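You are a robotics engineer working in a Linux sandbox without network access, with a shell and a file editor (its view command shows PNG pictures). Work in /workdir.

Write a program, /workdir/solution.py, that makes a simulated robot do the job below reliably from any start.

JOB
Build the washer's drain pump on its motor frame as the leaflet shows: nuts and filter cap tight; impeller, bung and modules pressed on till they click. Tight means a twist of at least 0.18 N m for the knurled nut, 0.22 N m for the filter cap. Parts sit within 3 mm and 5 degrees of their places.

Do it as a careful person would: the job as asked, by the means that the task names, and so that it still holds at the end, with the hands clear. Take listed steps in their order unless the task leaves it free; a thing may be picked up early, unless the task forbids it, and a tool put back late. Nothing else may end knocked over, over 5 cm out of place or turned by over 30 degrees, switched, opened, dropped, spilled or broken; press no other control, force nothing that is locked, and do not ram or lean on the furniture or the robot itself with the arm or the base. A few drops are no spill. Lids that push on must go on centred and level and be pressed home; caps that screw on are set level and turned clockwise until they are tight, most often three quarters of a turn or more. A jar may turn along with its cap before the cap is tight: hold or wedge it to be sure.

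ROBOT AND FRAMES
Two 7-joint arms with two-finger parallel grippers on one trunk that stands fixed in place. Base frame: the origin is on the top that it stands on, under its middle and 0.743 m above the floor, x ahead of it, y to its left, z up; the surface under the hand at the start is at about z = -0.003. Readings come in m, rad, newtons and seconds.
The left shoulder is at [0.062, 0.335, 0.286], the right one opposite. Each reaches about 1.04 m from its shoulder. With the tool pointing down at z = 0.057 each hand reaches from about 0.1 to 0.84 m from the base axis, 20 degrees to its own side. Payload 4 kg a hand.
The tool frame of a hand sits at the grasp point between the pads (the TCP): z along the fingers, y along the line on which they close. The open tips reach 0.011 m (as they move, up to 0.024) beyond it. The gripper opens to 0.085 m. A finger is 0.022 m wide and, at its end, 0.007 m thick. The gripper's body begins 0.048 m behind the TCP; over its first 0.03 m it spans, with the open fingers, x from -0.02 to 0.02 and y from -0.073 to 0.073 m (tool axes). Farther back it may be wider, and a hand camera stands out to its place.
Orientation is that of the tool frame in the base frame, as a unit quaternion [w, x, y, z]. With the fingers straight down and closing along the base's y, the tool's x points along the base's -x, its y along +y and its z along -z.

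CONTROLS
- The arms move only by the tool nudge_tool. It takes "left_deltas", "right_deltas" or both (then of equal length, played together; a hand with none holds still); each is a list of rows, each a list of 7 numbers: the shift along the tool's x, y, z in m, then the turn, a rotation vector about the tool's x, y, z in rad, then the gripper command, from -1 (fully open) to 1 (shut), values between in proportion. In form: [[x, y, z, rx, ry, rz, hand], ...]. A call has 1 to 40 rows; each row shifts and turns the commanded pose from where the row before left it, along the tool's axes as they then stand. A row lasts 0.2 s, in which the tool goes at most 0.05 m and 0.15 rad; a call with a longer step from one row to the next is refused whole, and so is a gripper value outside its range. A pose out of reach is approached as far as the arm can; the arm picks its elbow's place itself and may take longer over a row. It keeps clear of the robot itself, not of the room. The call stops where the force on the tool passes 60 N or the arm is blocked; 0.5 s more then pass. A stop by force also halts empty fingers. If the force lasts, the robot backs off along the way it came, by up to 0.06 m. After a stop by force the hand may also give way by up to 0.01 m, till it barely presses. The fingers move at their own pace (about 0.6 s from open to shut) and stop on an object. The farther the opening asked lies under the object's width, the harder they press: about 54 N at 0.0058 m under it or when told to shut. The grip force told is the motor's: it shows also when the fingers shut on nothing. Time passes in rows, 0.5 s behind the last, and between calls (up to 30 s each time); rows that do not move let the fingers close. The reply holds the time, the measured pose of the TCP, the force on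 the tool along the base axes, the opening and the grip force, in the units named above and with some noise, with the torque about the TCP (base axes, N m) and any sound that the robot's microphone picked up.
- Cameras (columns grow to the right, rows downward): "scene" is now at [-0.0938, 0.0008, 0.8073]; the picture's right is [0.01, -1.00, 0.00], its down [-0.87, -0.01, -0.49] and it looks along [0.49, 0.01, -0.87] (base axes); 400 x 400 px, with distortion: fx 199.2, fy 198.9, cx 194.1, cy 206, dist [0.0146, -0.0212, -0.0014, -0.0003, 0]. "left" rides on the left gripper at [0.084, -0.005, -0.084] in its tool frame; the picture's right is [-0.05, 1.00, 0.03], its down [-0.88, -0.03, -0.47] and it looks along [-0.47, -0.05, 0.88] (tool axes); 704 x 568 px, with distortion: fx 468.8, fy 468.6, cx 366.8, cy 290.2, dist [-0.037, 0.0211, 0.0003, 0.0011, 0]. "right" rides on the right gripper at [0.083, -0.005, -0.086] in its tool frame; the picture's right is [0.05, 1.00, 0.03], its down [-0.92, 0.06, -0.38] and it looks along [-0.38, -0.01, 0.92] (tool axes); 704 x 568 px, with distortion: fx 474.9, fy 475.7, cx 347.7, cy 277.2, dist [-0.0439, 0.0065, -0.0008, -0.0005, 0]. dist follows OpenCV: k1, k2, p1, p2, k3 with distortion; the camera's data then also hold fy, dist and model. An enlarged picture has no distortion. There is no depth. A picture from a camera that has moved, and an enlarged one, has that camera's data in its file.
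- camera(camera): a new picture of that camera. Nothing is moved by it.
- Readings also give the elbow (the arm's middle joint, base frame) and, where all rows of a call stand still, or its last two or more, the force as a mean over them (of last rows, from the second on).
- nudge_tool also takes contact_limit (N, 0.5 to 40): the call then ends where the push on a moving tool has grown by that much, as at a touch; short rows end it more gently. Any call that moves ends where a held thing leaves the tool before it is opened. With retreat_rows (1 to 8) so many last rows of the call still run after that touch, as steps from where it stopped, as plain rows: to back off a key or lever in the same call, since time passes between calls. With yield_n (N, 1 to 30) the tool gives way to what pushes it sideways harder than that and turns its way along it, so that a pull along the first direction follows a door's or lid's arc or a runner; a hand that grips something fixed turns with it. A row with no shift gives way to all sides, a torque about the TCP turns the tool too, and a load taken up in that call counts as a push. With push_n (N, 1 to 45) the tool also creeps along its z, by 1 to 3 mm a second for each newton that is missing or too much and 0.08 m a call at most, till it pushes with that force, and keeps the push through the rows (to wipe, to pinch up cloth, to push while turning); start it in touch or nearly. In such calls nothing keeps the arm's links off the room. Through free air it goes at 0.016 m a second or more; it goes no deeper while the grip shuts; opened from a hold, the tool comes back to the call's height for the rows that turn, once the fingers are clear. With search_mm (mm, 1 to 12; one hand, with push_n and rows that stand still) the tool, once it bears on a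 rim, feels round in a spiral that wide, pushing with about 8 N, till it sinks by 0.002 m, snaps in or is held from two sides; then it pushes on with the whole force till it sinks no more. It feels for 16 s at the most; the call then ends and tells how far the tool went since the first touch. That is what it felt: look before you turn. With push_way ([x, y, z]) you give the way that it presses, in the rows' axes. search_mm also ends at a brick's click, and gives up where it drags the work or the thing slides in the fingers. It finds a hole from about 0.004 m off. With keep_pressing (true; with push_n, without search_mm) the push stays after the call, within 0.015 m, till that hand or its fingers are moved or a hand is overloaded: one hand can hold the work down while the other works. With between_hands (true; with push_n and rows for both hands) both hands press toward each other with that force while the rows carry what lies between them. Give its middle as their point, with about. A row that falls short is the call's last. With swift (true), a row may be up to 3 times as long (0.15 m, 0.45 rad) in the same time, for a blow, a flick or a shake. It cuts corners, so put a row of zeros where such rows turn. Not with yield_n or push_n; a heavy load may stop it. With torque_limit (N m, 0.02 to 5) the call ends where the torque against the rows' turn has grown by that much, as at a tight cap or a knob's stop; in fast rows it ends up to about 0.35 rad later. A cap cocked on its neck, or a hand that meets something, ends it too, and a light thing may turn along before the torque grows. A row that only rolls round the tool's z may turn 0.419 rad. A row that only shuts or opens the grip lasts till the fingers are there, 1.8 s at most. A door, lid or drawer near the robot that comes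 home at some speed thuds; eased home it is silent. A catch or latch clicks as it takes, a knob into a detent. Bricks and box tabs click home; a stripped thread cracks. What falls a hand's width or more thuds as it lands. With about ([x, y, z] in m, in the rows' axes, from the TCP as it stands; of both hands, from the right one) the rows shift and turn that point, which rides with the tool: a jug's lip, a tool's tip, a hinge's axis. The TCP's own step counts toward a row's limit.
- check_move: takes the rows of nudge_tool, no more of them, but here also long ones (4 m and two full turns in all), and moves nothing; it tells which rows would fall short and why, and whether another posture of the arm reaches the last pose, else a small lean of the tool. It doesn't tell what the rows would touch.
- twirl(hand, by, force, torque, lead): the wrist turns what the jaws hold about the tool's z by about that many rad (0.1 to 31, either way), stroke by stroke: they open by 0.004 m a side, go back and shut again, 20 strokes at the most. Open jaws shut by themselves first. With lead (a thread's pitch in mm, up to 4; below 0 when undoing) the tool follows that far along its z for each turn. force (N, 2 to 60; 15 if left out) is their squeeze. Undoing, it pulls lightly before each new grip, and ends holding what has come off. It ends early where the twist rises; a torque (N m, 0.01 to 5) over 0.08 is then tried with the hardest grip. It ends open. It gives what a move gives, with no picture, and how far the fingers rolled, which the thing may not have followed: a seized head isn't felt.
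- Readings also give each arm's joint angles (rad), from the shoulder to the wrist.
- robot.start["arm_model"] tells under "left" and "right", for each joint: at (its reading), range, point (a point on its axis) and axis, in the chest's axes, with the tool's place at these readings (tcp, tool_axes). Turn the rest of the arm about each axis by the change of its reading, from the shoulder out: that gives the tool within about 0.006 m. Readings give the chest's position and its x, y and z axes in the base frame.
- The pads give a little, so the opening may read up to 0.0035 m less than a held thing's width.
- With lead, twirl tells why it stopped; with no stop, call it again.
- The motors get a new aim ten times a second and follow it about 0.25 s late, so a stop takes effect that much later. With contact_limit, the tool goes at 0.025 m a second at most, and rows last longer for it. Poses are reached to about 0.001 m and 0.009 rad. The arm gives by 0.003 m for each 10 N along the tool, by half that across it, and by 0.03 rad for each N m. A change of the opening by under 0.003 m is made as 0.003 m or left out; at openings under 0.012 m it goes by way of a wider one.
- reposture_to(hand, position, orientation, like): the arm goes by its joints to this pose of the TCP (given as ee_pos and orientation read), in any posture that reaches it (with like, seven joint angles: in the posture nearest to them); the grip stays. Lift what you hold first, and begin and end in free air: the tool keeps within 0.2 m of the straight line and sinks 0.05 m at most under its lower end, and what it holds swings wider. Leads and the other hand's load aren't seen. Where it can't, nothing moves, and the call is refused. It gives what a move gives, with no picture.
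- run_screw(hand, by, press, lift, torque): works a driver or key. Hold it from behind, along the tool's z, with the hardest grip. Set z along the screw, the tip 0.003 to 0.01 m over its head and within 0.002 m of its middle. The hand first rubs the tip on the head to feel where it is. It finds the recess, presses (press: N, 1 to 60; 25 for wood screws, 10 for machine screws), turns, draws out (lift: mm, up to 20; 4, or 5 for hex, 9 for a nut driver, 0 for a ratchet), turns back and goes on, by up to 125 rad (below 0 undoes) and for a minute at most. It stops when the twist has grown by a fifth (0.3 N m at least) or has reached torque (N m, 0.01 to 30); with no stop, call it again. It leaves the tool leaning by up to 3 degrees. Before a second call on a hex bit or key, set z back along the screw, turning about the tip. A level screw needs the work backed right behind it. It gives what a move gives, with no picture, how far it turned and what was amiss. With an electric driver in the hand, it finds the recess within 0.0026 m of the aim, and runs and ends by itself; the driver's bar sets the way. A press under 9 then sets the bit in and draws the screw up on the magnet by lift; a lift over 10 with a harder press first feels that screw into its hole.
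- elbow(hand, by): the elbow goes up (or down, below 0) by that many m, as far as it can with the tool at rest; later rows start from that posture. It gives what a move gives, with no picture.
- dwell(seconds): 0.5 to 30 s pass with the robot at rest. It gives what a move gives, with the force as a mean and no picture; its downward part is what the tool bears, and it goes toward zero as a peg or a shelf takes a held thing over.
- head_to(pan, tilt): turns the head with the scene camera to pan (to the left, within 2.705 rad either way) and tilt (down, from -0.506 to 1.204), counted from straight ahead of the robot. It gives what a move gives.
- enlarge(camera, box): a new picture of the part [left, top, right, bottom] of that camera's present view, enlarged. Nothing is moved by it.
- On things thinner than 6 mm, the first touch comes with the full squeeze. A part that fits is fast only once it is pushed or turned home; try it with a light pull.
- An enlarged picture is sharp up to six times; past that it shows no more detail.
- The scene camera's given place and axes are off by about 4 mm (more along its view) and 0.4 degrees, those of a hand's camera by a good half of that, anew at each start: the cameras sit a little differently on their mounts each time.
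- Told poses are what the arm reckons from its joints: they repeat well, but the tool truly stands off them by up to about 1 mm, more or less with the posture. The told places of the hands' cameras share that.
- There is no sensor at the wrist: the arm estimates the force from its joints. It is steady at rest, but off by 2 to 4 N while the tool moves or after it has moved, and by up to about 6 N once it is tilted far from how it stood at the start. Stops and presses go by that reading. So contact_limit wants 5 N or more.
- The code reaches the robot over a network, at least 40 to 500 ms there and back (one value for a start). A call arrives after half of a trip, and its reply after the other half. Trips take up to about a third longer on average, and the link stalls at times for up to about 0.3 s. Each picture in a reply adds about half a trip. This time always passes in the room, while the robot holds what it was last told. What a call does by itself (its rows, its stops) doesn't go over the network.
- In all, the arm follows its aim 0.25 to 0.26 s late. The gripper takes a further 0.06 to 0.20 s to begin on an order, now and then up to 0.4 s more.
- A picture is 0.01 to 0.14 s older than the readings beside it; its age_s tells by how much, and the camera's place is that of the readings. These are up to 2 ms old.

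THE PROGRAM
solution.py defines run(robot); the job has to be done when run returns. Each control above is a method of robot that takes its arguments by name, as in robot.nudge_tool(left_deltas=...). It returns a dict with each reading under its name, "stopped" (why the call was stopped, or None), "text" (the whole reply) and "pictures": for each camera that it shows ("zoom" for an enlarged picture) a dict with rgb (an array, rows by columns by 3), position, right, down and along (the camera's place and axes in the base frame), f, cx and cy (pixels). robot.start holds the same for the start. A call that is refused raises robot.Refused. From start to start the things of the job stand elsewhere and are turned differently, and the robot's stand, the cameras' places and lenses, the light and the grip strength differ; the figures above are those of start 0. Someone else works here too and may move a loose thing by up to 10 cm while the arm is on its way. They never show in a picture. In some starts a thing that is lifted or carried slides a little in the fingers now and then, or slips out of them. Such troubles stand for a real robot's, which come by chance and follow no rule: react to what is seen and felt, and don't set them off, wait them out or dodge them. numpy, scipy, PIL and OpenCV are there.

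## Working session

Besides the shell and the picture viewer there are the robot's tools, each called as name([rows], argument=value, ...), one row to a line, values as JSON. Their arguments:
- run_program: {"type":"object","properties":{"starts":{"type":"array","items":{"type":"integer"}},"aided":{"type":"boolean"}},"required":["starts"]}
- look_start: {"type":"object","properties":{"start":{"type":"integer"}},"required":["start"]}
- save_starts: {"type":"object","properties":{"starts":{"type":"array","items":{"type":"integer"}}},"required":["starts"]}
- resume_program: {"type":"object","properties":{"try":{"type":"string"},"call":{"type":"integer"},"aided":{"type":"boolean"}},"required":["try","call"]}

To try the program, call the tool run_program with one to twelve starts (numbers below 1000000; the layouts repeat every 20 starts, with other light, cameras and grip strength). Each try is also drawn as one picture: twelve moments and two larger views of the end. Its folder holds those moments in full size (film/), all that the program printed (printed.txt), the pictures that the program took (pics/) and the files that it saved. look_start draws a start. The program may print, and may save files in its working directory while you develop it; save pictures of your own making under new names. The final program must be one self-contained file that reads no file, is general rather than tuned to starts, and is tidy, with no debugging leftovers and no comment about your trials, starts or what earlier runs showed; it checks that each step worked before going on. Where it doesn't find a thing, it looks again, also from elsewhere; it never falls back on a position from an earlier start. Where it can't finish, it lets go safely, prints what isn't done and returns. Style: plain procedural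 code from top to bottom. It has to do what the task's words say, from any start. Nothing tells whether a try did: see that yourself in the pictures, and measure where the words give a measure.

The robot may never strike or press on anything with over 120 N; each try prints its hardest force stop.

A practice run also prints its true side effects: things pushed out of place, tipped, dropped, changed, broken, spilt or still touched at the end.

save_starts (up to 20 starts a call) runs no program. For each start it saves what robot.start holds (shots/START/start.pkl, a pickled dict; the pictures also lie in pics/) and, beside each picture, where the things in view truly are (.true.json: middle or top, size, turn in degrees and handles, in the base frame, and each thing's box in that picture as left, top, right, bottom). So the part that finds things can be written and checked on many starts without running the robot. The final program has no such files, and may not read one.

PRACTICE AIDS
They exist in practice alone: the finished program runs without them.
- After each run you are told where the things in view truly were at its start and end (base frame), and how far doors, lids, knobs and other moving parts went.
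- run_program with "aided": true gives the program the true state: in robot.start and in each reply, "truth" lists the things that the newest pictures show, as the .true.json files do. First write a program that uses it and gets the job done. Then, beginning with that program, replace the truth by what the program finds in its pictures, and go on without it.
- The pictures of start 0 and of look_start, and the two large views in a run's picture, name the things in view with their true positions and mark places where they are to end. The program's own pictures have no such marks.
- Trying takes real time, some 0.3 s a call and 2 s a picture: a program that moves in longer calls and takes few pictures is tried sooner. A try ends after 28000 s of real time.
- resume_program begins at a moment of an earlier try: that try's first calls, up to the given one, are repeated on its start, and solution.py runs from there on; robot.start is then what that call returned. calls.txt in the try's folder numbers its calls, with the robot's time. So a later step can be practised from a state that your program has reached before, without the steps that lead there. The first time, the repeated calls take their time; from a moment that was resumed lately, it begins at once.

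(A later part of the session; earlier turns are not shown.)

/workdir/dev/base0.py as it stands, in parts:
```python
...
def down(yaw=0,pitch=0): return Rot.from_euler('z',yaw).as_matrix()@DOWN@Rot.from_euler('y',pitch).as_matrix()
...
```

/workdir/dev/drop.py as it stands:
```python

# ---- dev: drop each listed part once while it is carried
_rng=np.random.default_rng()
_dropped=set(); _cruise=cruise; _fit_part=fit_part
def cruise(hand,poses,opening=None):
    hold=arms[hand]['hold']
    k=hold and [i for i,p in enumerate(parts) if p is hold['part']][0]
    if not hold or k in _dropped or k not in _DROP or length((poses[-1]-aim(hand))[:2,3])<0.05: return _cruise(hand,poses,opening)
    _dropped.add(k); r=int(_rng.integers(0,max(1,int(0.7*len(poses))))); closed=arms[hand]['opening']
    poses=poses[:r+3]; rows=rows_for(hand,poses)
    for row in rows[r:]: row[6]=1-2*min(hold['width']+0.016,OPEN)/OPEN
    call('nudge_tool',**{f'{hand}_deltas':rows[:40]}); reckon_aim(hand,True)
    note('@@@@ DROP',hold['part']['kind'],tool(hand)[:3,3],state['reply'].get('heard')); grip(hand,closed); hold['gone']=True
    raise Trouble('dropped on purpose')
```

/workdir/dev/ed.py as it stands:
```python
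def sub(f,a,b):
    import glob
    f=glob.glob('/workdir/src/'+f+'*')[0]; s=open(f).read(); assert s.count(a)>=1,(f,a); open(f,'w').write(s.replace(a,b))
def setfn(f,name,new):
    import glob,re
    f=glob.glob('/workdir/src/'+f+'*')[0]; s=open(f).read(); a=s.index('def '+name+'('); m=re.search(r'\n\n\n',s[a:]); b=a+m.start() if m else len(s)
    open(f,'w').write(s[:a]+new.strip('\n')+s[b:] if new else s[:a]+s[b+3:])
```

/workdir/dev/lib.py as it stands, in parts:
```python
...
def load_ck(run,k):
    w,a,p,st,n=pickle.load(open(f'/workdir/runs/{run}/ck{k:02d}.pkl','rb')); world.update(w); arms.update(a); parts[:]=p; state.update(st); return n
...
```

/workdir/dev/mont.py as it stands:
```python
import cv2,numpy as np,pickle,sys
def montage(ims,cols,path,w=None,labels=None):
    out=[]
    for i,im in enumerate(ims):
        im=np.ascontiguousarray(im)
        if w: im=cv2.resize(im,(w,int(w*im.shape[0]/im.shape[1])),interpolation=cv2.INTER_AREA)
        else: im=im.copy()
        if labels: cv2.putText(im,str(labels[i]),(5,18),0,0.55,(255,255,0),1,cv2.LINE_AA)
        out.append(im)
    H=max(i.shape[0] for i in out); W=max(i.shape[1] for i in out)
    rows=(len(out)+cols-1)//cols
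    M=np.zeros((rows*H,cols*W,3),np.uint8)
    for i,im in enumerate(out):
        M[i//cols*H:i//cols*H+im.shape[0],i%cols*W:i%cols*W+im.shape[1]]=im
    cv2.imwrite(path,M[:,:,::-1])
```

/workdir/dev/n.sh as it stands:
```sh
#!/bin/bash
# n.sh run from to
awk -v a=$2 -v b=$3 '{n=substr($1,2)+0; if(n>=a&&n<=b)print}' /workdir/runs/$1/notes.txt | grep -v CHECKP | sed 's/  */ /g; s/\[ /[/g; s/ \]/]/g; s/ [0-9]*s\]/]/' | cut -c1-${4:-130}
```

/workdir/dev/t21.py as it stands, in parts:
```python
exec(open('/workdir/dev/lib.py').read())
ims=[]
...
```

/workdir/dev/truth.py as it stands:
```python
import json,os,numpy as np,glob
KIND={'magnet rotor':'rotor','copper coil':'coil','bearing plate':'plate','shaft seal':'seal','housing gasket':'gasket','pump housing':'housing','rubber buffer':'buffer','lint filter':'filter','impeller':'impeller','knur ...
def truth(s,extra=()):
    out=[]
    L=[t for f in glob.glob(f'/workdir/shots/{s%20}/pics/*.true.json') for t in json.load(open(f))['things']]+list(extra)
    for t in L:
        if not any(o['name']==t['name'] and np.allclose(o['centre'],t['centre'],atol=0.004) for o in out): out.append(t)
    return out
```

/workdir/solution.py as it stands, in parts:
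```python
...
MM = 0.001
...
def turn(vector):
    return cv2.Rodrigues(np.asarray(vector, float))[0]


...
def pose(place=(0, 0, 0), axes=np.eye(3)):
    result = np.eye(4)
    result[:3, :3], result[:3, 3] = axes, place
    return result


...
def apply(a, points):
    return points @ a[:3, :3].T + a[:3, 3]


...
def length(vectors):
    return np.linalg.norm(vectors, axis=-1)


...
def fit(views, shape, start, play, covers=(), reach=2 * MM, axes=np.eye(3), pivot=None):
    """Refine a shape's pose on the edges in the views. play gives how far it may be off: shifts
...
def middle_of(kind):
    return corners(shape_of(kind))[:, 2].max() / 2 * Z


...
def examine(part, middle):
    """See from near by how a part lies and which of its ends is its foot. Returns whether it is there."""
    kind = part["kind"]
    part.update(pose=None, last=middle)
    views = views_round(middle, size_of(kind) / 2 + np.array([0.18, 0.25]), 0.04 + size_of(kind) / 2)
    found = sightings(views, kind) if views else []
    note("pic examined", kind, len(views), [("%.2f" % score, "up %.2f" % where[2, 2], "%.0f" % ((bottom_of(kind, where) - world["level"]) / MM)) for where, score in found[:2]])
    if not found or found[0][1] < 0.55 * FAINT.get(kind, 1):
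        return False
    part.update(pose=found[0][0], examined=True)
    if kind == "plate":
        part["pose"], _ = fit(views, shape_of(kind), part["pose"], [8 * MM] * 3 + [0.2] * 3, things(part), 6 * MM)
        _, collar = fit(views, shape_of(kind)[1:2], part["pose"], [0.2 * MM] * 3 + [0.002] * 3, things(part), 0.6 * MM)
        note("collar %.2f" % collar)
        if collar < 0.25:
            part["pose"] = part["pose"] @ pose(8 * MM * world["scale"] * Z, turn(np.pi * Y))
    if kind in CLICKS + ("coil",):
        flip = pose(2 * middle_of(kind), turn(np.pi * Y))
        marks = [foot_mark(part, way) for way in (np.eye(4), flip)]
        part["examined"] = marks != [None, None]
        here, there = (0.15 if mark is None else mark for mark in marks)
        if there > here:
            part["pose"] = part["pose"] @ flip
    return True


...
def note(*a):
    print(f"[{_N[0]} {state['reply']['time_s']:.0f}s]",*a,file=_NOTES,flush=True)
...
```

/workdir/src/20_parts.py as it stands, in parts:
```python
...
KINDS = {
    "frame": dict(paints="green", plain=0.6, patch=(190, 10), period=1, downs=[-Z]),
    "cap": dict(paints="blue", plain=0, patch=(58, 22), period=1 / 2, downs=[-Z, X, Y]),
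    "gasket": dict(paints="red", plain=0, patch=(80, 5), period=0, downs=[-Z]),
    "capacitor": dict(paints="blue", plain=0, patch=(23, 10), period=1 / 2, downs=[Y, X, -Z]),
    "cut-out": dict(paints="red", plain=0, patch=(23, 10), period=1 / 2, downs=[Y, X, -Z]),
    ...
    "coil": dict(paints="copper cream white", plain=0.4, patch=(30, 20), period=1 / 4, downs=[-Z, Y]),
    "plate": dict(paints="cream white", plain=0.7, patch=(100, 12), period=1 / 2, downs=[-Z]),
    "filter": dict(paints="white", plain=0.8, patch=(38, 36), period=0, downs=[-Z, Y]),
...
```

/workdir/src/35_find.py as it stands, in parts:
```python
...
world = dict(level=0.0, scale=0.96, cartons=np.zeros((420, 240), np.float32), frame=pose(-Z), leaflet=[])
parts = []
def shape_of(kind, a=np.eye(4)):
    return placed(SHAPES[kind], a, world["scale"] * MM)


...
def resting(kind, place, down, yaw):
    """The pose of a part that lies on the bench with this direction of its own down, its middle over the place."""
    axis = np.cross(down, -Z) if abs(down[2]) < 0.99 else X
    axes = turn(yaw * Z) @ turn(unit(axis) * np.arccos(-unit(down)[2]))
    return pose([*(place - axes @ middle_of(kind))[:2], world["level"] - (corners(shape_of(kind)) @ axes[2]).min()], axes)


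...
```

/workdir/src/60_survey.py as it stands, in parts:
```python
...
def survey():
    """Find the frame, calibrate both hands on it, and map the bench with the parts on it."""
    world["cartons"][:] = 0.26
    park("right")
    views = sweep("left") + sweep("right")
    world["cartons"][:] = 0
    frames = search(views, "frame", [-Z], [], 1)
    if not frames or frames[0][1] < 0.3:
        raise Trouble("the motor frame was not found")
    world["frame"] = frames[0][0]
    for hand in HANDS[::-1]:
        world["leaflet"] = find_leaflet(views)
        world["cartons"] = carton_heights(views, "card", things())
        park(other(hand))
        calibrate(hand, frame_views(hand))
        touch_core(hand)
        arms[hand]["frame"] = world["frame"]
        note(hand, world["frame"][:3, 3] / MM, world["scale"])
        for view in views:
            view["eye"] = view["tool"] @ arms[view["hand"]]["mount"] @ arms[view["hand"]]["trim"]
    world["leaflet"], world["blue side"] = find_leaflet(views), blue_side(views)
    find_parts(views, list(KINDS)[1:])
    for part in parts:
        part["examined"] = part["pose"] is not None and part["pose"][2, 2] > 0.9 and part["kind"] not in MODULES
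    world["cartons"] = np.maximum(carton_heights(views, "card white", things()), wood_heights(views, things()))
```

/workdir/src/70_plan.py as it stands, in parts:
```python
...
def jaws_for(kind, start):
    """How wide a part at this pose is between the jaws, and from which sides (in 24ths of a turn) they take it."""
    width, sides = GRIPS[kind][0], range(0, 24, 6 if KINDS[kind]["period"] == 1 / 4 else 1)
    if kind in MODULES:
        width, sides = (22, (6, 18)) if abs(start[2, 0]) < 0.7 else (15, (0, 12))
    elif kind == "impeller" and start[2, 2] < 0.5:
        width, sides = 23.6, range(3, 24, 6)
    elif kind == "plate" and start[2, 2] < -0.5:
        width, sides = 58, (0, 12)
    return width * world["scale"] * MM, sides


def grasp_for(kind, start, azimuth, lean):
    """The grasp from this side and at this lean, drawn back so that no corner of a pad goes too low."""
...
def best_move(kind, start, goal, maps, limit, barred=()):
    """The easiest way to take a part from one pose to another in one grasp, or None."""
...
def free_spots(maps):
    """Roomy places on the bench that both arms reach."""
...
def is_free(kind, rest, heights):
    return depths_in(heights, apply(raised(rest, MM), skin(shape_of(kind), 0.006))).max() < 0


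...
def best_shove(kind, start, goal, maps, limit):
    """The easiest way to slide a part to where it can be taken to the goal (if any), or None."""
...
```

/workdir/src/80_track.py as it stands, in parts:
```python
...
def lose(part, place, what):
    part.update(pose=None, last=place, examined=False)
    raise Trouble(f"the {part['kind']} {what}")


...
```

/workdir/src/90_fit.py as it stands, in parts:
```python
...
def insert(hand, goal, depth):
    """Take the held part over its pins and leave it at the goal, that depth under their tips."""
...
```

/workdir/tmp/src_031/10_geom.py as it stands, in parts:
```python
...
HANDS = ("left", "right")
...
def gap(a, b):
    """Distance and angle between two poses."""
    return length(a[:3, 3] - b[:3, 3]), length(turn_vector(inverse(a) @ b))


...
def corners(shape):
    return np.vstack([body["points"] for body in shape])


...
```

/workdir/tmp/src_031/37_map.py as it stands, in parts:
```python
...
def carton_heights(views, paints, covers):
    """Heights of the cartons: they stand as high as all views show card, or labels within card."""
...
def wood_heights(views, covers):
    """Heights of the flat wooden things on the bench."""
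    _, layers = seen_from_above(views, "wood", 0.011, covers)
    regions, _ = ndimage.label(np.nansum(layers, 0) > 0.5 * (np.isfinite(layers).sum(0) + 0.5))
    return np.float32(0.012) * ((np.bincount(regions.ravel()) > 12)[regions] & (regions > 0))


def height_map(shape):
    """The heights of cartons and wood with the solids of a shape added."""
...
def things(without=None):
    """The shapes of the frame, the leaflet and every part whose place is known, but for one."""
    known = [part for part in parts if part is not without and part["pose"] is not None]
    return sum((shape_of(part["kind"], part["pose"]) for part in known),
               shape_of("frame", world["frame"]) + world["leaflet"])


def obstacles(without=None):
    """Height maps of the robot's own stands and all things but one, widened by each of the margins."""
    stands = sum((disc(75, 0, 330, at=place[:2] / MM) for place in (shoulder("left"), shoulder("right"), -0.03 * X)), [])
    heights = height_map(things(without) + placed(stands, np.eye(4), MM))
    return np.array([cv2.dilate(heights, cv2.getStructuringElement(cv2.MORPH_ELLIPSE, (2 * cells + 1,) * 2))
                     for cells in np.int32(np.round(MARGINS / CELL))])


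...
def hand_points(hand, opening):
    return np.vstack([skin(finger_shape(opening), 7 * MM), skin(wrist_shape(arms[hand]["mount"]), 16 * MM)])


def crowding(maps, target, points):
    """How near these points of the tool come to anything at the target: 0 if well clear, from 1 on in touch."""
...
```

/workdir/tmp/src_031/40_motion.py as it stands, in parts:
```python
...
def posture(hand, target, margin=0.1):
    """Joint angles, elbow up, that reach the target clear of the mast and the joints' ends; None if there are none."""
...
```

```bash
cd /workdir && dev/n.sh 032_start1 0 9999 150 | head -40
```

```text
[338] seems plate [545.49 245.31 15.97] 0.74 up 1.0
[347] pic examined plate 3 [('0.71', 'up 1.00', '13')]
[347] collar 0.00
[347] == plan shove plate left 0.09 [0.01 -0.04] [0. 0. -1.]
[351] sight plate left 0.98 [0.56 -0.35 -0.3] [0.08 0.25 -0.08]
[354] shoved None [0.56 -0.26 -0.38]
[366] seems plate [555.25 211.73 17.44] 0.72 up 1.0
[375] pic examined plate 3 [('0.73', 'up 1.00', '12')]
[375] collar 0.00
[375] == plan shove plate left 0.09 [0.01 -0.04] [0. 0. -1.]
[379] sight plate left 0.98 [0.48 -0.24 -0.5] [0.02 0.27 -0.04]
[382] shoved None [0.68 0.51 -0.23]
[394] seems plate [562.89 177.18 18.19] 0.73 up 1.0
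[403] pic examined plate 3 [('0.73', 'up 1.00', '13')]
[403] collar 0.00
[403] == plan shove plate left 0.09 [0.03 0.02] [0. 0. -1.]
[407] sight plate left 0.97 [-0.28 0.02 0.41] [-0.08 -0.09 0.01]
[410] shoved None [-0.7 0.18 0.32]
[422] seems plate [566.63 177.97 16.67] 0.73 up 1.0
[431] pic examined plate 3 [('0.72', 'up 1.00', '13')]
[431] collar 0.00
[431] == plan shove plate left 0.09 [-0.01 0.04] [0. 0. -1.]
[435] sight plate left 0.89 [0.05 3.4 1.32] [0.04 -1.85 -0.08]
[438] shoved None [0.47 3.47 1.57]
[450] seems plate [563.5 192.88 15.34] 0.74 up 1.0
[459] pic examined plate 3 [('0.73', 'up 1.00', '12')]
[459] collar 0.00
[459] == plan shove plate left 0.09 [-0.03 0.03] [0.17 -0.18 -0.97]
[463] sight plate left 0.96 [-0.13 -0.74 0.93] [-1.03 -0.41 0.43]
[466] shoved None [0.38 -1.73 1.99]
[478] seems plate [554.99 199.63 15.55] 0.74 up 1.0
[487] pic examined plate 3 [('0.89', 'up -1.00', '-0'), ('0.27', 'up 0.98', '-31')]
[487] collar 0.00
[487] !!!! TROUBLE no grasp takes the plate to its seat
[487] == plan plate left 0.00 lean -1 
[490] sight plate left 0.71 [0.02 -0.07 0.06] [-0.47 -0.64 0.02]
[494] gripped 26.5 of 36.5, 0 N, 0.74 [-0.2 -0.37 -0.19] [0.39 0.04 0.03]
[496] !!!! TROUBLE the plate is not between the fingers
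[496] == plan plate left 0.00 lean -0 
[499] sight plate left 0.71 [-0.18 -0.17 -0.07] [-0.02 -0.01 0.01]
```

```bash
cd /workdir && cat > tmp/t.py <<'E'
exec(open('dev/lib.py').read())
load_ck('031_start1',3); p=parts[3]; kind='plate'
p['pose']=resting(kind,np.r_[.545,.245,0],Z,np.radians(-70)); start=p['pose']; maps=obstacles(p)
for hand in HANDS:
  pts=hand_points(hand,0.062)
  for side in (0,12):
    print(hand,side,[(int(np.degrees(l)),'%.1f'%crowding(maps,start@grasp_for(kind,start,side*np.pi/12,l),pts),posture(hand,start@grasp_for(kind,start,side*np.pi/12,l)) is not None) for l in np.radians([120,130,140,-140,-130,-120])])
print(free_spots(maps))
for spot in free_spots(maps): print([bool(is_free(kind,resting(kind,spot,-Z,y),maps[3])) for y in np.arange(6)*np.pi/3])
im=np.uint8(np.clip(maps[0]/0.1,0,1)**0.5*255); cv2.imwrite('tmp/a.png',np.rot90(im)[:,::-1])
E
python tmp/t.py
```

```text
left 0 [(119, '6.0', False), (130, '2.7', False), (140, '0.6', True), (-140, '0.0', True), (-130, '0.7', False), (-119, '5.8', False)]
left 12 [(119, '12.3', True), (130, '7.4', True), (140, '0.9', True), (-140, '0.1', True), (-130, '0.6', False), (-119, '1.5', False)]
right 0 [(119, '6.0', True), (130, '2.7', True), (140, '0.6', True), (-140, '0.0', False), (-130, '0.7', False), (-119, '5.8', False)]
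right 12 [(119, '12.3', False), (130, '7.4', False), (140, '0.9', False), (-140, '0.1', True), (-130, '0.6', True), (-119, '1.5', True)]
[array([ 0.242, -0.014, -0.008]), array([ 0.184,  0.068, -0.008]), array([ 0.17 , -0.084, -0.008])]
[True, True, True, True, True, True]
[True, True, True, True, True, True]
[True, True, True, True, True, True]
```

View /workdir/tmp/a.png

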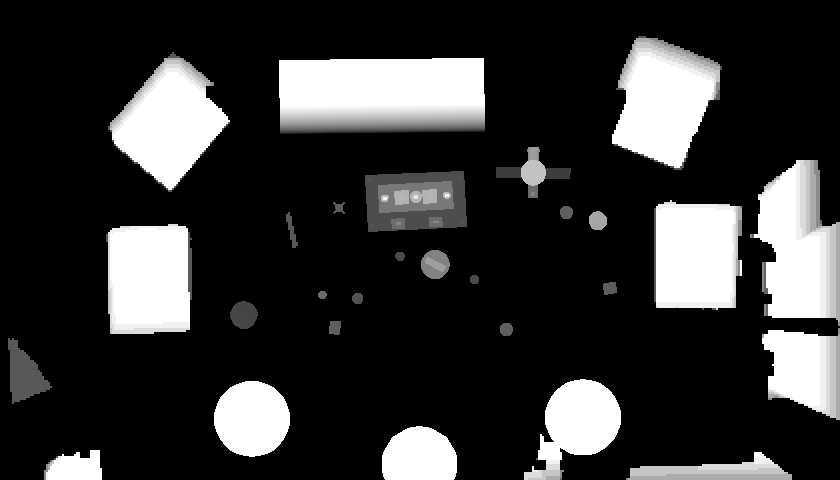

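```bash
cd /workdir && cat > tmp/e.py <<'E'
import sys; sys.path.insert(0,'/workdir/dev')
from ed import *
sub('20','patch=(100, 12), period=1 / 2, downs=[-Z])','patch=(100, 12), period=1 / 2, downs=[-Z, Z])')
sub('70','''    if kind == "plate" and start[2, 2] < -0.5:
        # Held by its near end, the overturned plate can tip away from the hand.
        tips[:3, 3] = np.array([-70 * np.sign(tips[0, 2]), 0, 4])''','''    if kind == "plate" and start[2, 2] < -0.5:
        # A leaning hand takes the overturned plate by its near end, so that it can tip away from the hand.
        tips[:3, 3] = np.array([-70 * np.round(0.9 * tips[0, 2]), 0, 4])''')
setfn('35','stances','''
def stances(kind, place, downs, step=None):
    """Poses in which a part may lie at the place, turned in steps."""
    step = step or np.clip(0.016 / np.ptp(corners(shape_of(kind))), 0.1, 0.27)
    return [resting(kind, place, down, yaw) for down in downs
            for yaw in np.arange(0, 6.2 * (KINDS[kind]["period"] if abs(down[2]) > 0.99 else 1) + 0.01, step)]
''')
setfn('70','plan','''
def best_detour(part, seat, maps, limit):
    """The easiest move to a rest on the bench from which the part gets to its seat or more upright, or None."""
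    kind, start, best = part["kind"], part["pose"], None
    rests = [rest for down in KINDS[kind]["downs"] for spot in free_spots(maps) for rest in stances(kind, spot, [down], np.pi / 4)
             if rest[2, 2] > start[2, 2] - 0.5 and is_free(kind, rest, maps[3])]
    for rest in rests:
        first = best_move(kind, start, rest, maps, limit, part["barred"])
        further = [(goal, 0.35) for goal in rests if goal[2, 2] > rest[2, 2] + 0.5 and gap(goal, rest)[0] < 0.06]
        for goal, toll in [(seat, 0)] + further if first else []:
            second = best_move(kind, rest, goal, maps, limit - first["cost"] - toll)
            if second:
                best, limit = dict(first, halfway=True), first["cost"] + second["cost"] + toll - 0.05
                if limit - toll < 0.2:
                    return best
    return best


def plan(part, seat):
    """The next move that gets the part towards its seat."""
    kind, start, maps = part["kind"], part["pose"], obstacles(part)
    best = best_move(kind, start, seat, maps, 4.0, part["barred"])
    if kind != "gasket" and (best is None or best["cost"] > 0.35):
        best = best_detour(part, seat, maps, best["cost"] - 0.35 if best else 4.0) or best
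    if best is None or best["cost"] > 0.75:
        goal = best["goal"] if best else seat if start[2, 2] > 0.9 else None
        best = best_shove(kind, start, goal, maps, min(best["cost"] - 0.3 if best else 9, 1.2)) or best
    if best is None:
        part["barred"] = []
        lose(part, start[:3, 3], "lies where neither hand gets at it")
    return best
''')
sub('60','''    world["cartons"] = np.maximum(carton_heights(views, "card white", things()), wood_heights(views, things()))
''','''    # The plate hides most of its wooden rest.
    plates = [body for part in parts if part["kind"] == "plate" and part["pose"] is not None for body in shape_of("plate", part["pose"])]
    wood = np.maximum(wood_heights(views, things()), np.minimum(height_map(plates), 0.01)[::2, ::2])
    world["cartons"] = np.maximum(carton_heights(views, "card white", things()), wood)
''')
E
python tmp/e.py; sed -i 's/if is_free(kind,p\[.pose.\],maps\[1\]): break/if len(sys.argv)>4: p["pose"]=resting(kind,np.r_[.545,.245,0],Z,-1.2); break\n            if is_free(kind,p["pose"],maps[1]): break/' dev/t22.py;  (python dev/t22.py 031_start1 1 3 x > tmp/o1 2>&1; python dev/t22.py 030_start47 2 0,1,3,3,3,5,6,8 >> tmp/o1 2>&1 ) &  python dev/t22.py 030_start50 2 10,12,13,14,16; wait; cat tmp/o1
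```

```text
nut [0. 1. 0.] l 0.07 40>-50 rock 0 up 1 0s
nut [0. 0. 1.] l 0.00 -0>0 rock 0 up -1 | r 0.00 -0>-0 rock 0 up -1 | r 0.00 -0>-0 rock 0 up -1 | r 0.00 -0>-0 rock 0 up -1 | r 0.00 -0>-0 rock 0 up -1 56s
filter [0. 1. 0.] l 0.09 -10>59 rock 21 up 1 | r 0.00 0>-0 rock 0 up 1 1s
filter [0. 0. 1.] r 0.03 30>-27 rock 32 up 0 | l 0.05 20>-49 rock 21 up 1 | r 0.00 0>-0 rock 0 up 1 9s
cap [1. 0. 0.] r 0.07 -50>40 rock 0 up 1 0s
cap [0. 1. 0.] l 0.07 -40>50 rock 0 up 1 0s
cap [0. 0. 1.] r 0.09 50>-40 rock 0 up 0 | r 0.07 -50>40 rock 0 up 1 17s
capacitor [0. 1. 0.] l 0.24 40>-50 rock 0 up 1 0s
capacitor [1. 0. 0.] r 0.01 -0>-0 rock 0 up 0 | r 0.00 0>0 rock 0 up 0 | r 0.00 0>0 rock 0 up 0 | r 0.00 0>0 rock 0 up 0 | r 0.00 0>0 rock 0 up 0 18s
capacitor [0. 0. 1.] l 0.06 30>-26 rock 34 up 0 | l 0.00 -0>-0 rock 0 up 0 | l 0.00 -0>-0 rock 0 up 0 | l 0.00 -0>-0 rock 0 up 0 | l 0.00 -0>-0 rock 0 up 0 4s
bung [0. 1. 0.] r 0.69 40>-50 rock 0 up 1 12s
bung [0. 0. 1.] l 0.05 40>-26 rock 24 up 0 | r 0.69 -40>50 rock 0 up 1 21s
plate [0. 0. 1.] l 0.01 -20>-20 rock 0 up -1 | r 0.49 60>-55 rock 65 up 1 | r 0.00 0>0 rock 0 up 1 22s
rotor [0. 1. 0.] l 0.09 50>-39 rock 1 up 1 | l 0.00 -0>-0 rock 0 up 1 1s
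coil [0. 1. 0.] r 0.41 50>-40 rock 0 up 1 11s
coil [0. 0. 1.] l 0.03 30>-32 rock 28 up 0 | l 0.04 -30>31 rock 29 up 1 | l 0.10 -0>0 rock 0 up 1 3s
plate [0. 0. 1.] l 0.18 60>-55 rock 65 up 1 | r 0.00 0>0 rock 0 up 1 1s
plate [0. 0. 1.] l 0.00 -10>-10 rock 0 up -1 | l 0.22 60>-55 rock 65 up 1 | r 0.00 0>0 rock 0 up 1 4s
plate [0. 0. 1.] r 0.00 -0>-0 rock 0 up -1 | l 0.22 60>-55 rock 65 up 1 | r 0.00 0>0 rock 0 up 1 4s
seal [0. 1. 0.] l 0.28 10>55 rock 45 up 1 | l 0.00 -0>0 rock 0 up 1 11s
impeller [0.7 0.7 0. ] l 0.06 -40>26 rock 24 up 1 | r 0.00 0>-0 rock 0 up 1 1s
impeller [0. 0. 1.] l 0.00 0>0 rock 0 up -1 | r 0.00 -0>-0 rock 0 up -1 | r 0.00 -0>-0 rock 0 up -1 | r 0.00 -0>-0 rock 0 up -1 | r 0.00 -0>-0 rock 0 up -1 15s
buffer [0. 1. 0.] r 0.05 -20>26 rock 44 up 1 | l 0.00 -0>0 rock 0 up 1 1s
```

```bash
cd /workdir && cat > tmp/e.py <<'E'
import sys; sys.path.insert(0,'/workdir/dev')
from ed import *
setfn('70','best_detour','''
def best_detour(part, seat, maps, limit):
    """The easiest move to a rest on the bench from which the part gets to its seat or more upright, or None."""
    kind, start, spots, best = part["kind"], part["pose"], free_spots(maps), None
    # A part that lies askew at one of the free spots gains nothing by a move that does not turn it up.
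    settled = start[2, 2] < 0.5 and length((apply(start, middle_of(kind)) - spots)[:, :2]).min() < 0.02
    rests = [rest for down in KINDS[kind]["downs"] for spot in spots for rest in stances(kind, spot, [down], np.pi / 4)
             if rest[2, 2] > start[2, 2] + settled - 0.5 and is_free(kind, rest, maps[3])]
    for rest in sorted(rests, key=lambda rest: -round(rest[2, 2])):
        first = best_move(kind, start, rest, maps, limit, part["barred"])
        further = [(goal, 0.8 - 0.4 * goal[2, 2]) for goal in rests if goal[2, 2] > rest[2, 2] + 0.5 and gap(goal, rest)[0] < 0.06]
        for goal, toll in [(seat, 0)] + further if first else []:
            second = best_move(kind, rest, goal, maps, limit - first["cost"] - toll)
            if second:
                best, limit = dict(first, halfway=True), first["cost"] + second["cost"] + toll - 0.05
                if limit - toll < 0.2:
                    return best
    return best
''')
sub('80','''    if kind == "plate":
        part["pose"], _ = fit(views, shape_of(kind), part["pose"], [8 * MM] * 3 + [0.2] * 3, things(part), 6 * MM)
        _, collar = fit(views, shape_of(kind)[1:2], part["pose"], [0.2 * MM] * 3 + [0.002] * 3, things(part), 0.6 * MM)
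        note("collar %.2f" % collar)
        if collar < 0.25:
            part["pose"] = part["pose"] @ pose(8 * MM * world["scale"] * Z, turn(np.pi * Y))
''','''    if kind == "plate":
        # The plate's outline is the same either way up, but for the collar.
        where, _ = fit(views, shape_of(kind), part["pose"], [8 * MM] * 3 + [0.2] * 3, things(part), 6 * MM)
        down, up = sorted([where, where @ pose(8 * MM * world["scale"] * Z, turn(np.pi * Y))], key=lambda way: way[2, 2])
        _, collar = fit(views, shape_of(kind)[1:2], up, [0.2 * MM] * 3 + [0.002] * 3, things(part), 0.6 * MM)
        note("collar %.2f" % collar)
        part["pose"] = up if collar > 0.2 else down
''')
E
python tmp/e.py;  (python dev/t22.py 030_start47 2 0,1,6,8 > tmp/o1 2>&1 ) &  python dev/t22.py 030_start50 2 10,14; wait; cat tmp/o1; ./mk 4 031_start1/ck03.pkl; echo "_LOST=(0.5,0.18)" >> solution.py
```

```text
nut [0. 1. 0.] l 0.07 40>-50 rock 0 up 1 0s
nut [0. 0. 1.] r 0.07 50>-28 rock 12 up 0 | r 0.07 -40>50 rock 0 up 1 7s
capacitor [0. 1. 0.] l 0.01 10>10 rock 0 up 0 | shove 0.41 | r 0.27 40>-50 rock 0 up 1 26s
capacitor [1. 0. 0.] r 0.01 0>0 rock 0 up 0 | l 0.05 40>-29 rock 21 up 1 | r 0.73 -30>-30 rock 0 up 1 10s
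capacitor [0. 0. 1.] l 0.02 10>-38 rock 42 up 0 | shove 0.41 | r 0.27 40>-50 rock 0 up 1 24s
rotor [0. 1. 0.] l 0.09 50>-39 rock 1 up 1 | l 0.00 -0>-0 rock 0 up 1 1s
coil [0. 1. 0.] r 0.41 50>-40 rock 0 up 1 11s
coil [0. 0. 1.] l 0.03 30>-32 rock 28 up 0 | l 0.04 -30>31 rock 29 up 1 | l 0.10 -0>0 rock 0 up 1 3s
impeller [0.7 0.7 0. ] r 0.05 -40>26 rock 24 up 1 | r 0.00 0>-0 rock 0 up 1 1s
impeller [0. 0. 1.] l 0.07 50>-33 rock 7 up 0 | l 0.05 40>-26 rock 24 up 1 | r 0.00 0>0 rock 0 up 1 3s
buffer [0. 1. 0.] r 0.18 -40>-33 rock 7 up 0 | l 0.02 10>-35 rock 45 up 1 | l 0.00 -0>0 rock 0 up 1 5s
```

resume_program(try="031_start1", call=346)

```text
start 1: the program ran to its end; ended at 852 s after 102 calls; force stops 0; side effects: none; picture: runs/033_start1/film.png
truly, at the start (base frame, m): magnet rotor middle [0.215, -0.096, 0.022], turned -88.0 degrees; copper coil middle [0.717, -0.303, 0.005], turned 85.0 degrees; copper coil middle [0.409, 0.209, 0.005], turned 84.0 degrees; bearing plate middle [0.426, 0.344, 0.014], turned -88.0 degrees; shaft seal middle [0.302, 0.122, -0.003], turned -171.0 degrees; housing gasket middle [0.267, 0.35, -0.005]; pump housing middle [0.553, -0.228, 0.021], turned -91.0 degrees; rubber buffer middle [0.339, -0.111, -0.004], turned -176.0 degrees; rubber buffer middle [0.386, 0.038, -0.004], turned -23.0 degrees; lint filter middle [0.458, -0.358, 0.013], turned 115.0 degrees; impeller middle [0.483, 0.159, -0.001], turned 136.0 degrees; knurled nut middle [0.473, -0.294, -0.001], turned -116.0 degrees; knurled nut middle [0.239, -0.174, -0.001], turned -133.0 degrees; filter cap middle [0.37, -0.032, 0.012], turned 61.0 degrees; drain bung middle [0.309, 0.193, 0.001], turned -63.0 degrees; cut-out module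 middle [0.243, 0.167, -0.001], turned -96.0 degrees
truly, at the end (base frame, m):
```

```bash
cd /workdir && dev/n.sh 033_start1 0 9999 120 | head -50
```

```text
[338] seems plate [546.33 245.63 2.88] 0.98 up -1.0
[347] pic examined plate 3 [('0.99', 'up -1.00', '1')]
[347] collar 0.00
[347] == plan plate left 0.01 lean -20 halfway
[351] sight plate left 0.98 [0.04 -0.4 0.12] [0.16 -0.01 -0.05]
[355] gripped 54.5 of 54.6, 46 N, 0.92 [-0.09 -0.15 -0.59] [0.1 -0.1 0.04]
[357] kept 0.91/0.93
[362] kept 0.89/0.93
[376] pic examined plate 3 [('0.98', 'up -1.00', '0')]
[376] collar 0.00
[376] == plan plate right 0.49 lean 60 halfway
[382] sight plate right 0.97 [0.04 -0.26 0.96] [-0.18 -0.21 -0.1]
[386] gripped 54.5 of 54.6, 45 N, 0.95 [-0.75 0.22 -0.43] [0.5 0.2 0.37]
[388] kept 0.92/0.95
[393] hidden 0.48
[400] elbow [0.01 -0.13 0.65] [0.09 -0.21 0.69] [0.13 -0.24 0.69] [0.22 0.35 0.07]
[407] pic examined plate 3 [('0.96', 'up -1.00', '-11')]
[407] collar 0.45
[407] == plan plate right 0.00 lean 1 
[411] sight plate right 0.86 [0.22 0.35 0.15] [-0.45 0.01 0.05]
[415] gripped 36.4 of 36.5, 44 N, 0.84 [0.44 0.27 0.13] [0. 0.52 -0.2]
[417] kept 0.82/0.84
[422] kept 0.78/0.84
[423] frame 0.76 [0.46 -0.38 0.24]
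[426] lowered [0.23 -0.22 0.79] [2.3 -1.7 -1.7] True None
[427] kept 0.83/0.84
[427] end [0.23 -0.22 0.79]
[430] frame 0.73 [0.25 -0.4 0.26]
[431] pic seat plate 0.85 [0.01 0.31 -0.37] 0.41
```

```bash
cd /workdir && ./mk; cat dev/drop.py >> solution.py; echo "_DROP={k for k in range(17) if _rng.random()<(0.4 if k<7 else 0.75)}" >> solution.py
```

```text
(no output)
```

run_program(starts=[2,4,5,6,9,12,16,17], aided=true)

```text
start 2: the simulator could not run this start; take another

start 4: the simulator could not run this start; take another

start 5: the simulator could not run this start; take another

start 6: the simulator could not run this start; take another

start 9: the simulator could not run this start; take another

start 12: the simulator could not run this start; take another

start 16: the simulator could not run this start; take another

start 17: the simulator could not run this start; take another
```

```bash
cd /workdir; ls -d runs/03[3-9]*; ls -la runs/034_start2 2>/dev/null; df -h /workdir /tmp | cat; du -sh runs; tail -3 solution.py
```

```text
runs/033_start1
runs/034_start12
runs/034_start16
runs/034_start17
runs/034_start2
runs/034_start4
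runs/034_start5
runs/034_start6
runs/034_start9
total 10708
drwxr-xr-x  4 agent agent     4096 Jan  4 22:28 .
drwxr-xr-x 86 agent agent     4096 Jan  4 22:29 ..
drwxr-xr-x  2 agent agent     4096 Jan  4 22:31 .link
-rw-r--r--  1 agent agent 10839347 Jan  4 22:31 log.pkl
-rw-r--r--  1 agent agent       58 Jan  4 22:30 notes.txt
drwxr-xr-x  2 agent agent     4096 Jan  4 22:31 pics
-rw-r--r--  1 agent agent        0 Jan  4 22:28 printed.txt
-rw-r--r--  1 agent agent   100331 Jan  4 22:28 solution.py
Filesystem      Size  Used Avail Use% Mounted on
/dev/vda        252G   11G   71G  13% /
/dev/vda        252G   11G   71G  13% /
8.5G	runs
    note('@@@@ DROP',hold['part']['kind'],tool(hand)[:3,3],state['reply'].get('heard')); grip(hand,closed); hold['gone']=True
    raise Trouble('dropped on purpose')
_DROP={k for k in range(17) if _rng.random()<(0.4 if k<7 else 0.75)}
```

```bash
cd /workdir && free -m; ps aux --sort=-rss | head -8 | cut -c1-160; tail -n2 runs/034_*/notes.txt | cut -c1-100 | head -20
```

```text
               total        used        free      shared  buff/cache   available
Mem:            3984         345        3372          13         509        3638
Swap:              0           0           0
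USER       PID %CPU %MEM    VSZ   RSS TTY      STAT START   TIME COMMAND
root         1  0.4  0.3  66152 13924 ?        S<Ll 12:07   2:35 /process_api --firecracker-init --addr 0.0.0.0:2024 --max-ws-buffer-size 32768 --block-local-co
agent      450  0.0  0.1   6068  5080 ?        Ss   12:07   0:00 bash /dev/fd/3
agent     9855  0.0  0.1   7112  4224 ?        R    22:31   0:00 ps aux --sort=-rss
agent     9851  0.0  0.0   6068  3316 ?        S    22:31   0:00 bash /dev/fd/3
agent     9857  0.0  0.0   7696  3304 ?        S    22:31   0:00 cut -c1-160
agent     9856  0.0  0.0   7696  3276 ?        S    22:31   0:00 head -8
==> runs/034_start12/notes.txt <==
[2 4s] untwist right [ 1.2  -0.75  1.52  1.48  0.37  1.82  1.9 ]
[3 11s] now [-1.06  0.29  0.04  1.45 -0.19  1.76  2.67]

==> runs/034_start16/notes.txt <==
[4 10s] untwist left [ 2.83 -0.63  2.18  1.17  0.16  1.38  1.06]
[5 17s] now [ 0.21  0.49 -0.    1.16 -0.39  1.42  1.4 ]

==> runs/034_start17/notes.txt <==
[64 89s] right [488.29 131.89  -5.26] 0.9349738970791827

==> runs/034_start2/notes.txt <==
[64 117s] right [444.38  66.29  -3.47] 0.9813537642323799

==> runs/034_start4/notes.txt <==
[63 91s] right [471.28  90.06  -1.84] 0.9426268128032679

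==> runs/034_start5/notes.txt <==

==> runs/034_start6/notes.txt <==
```

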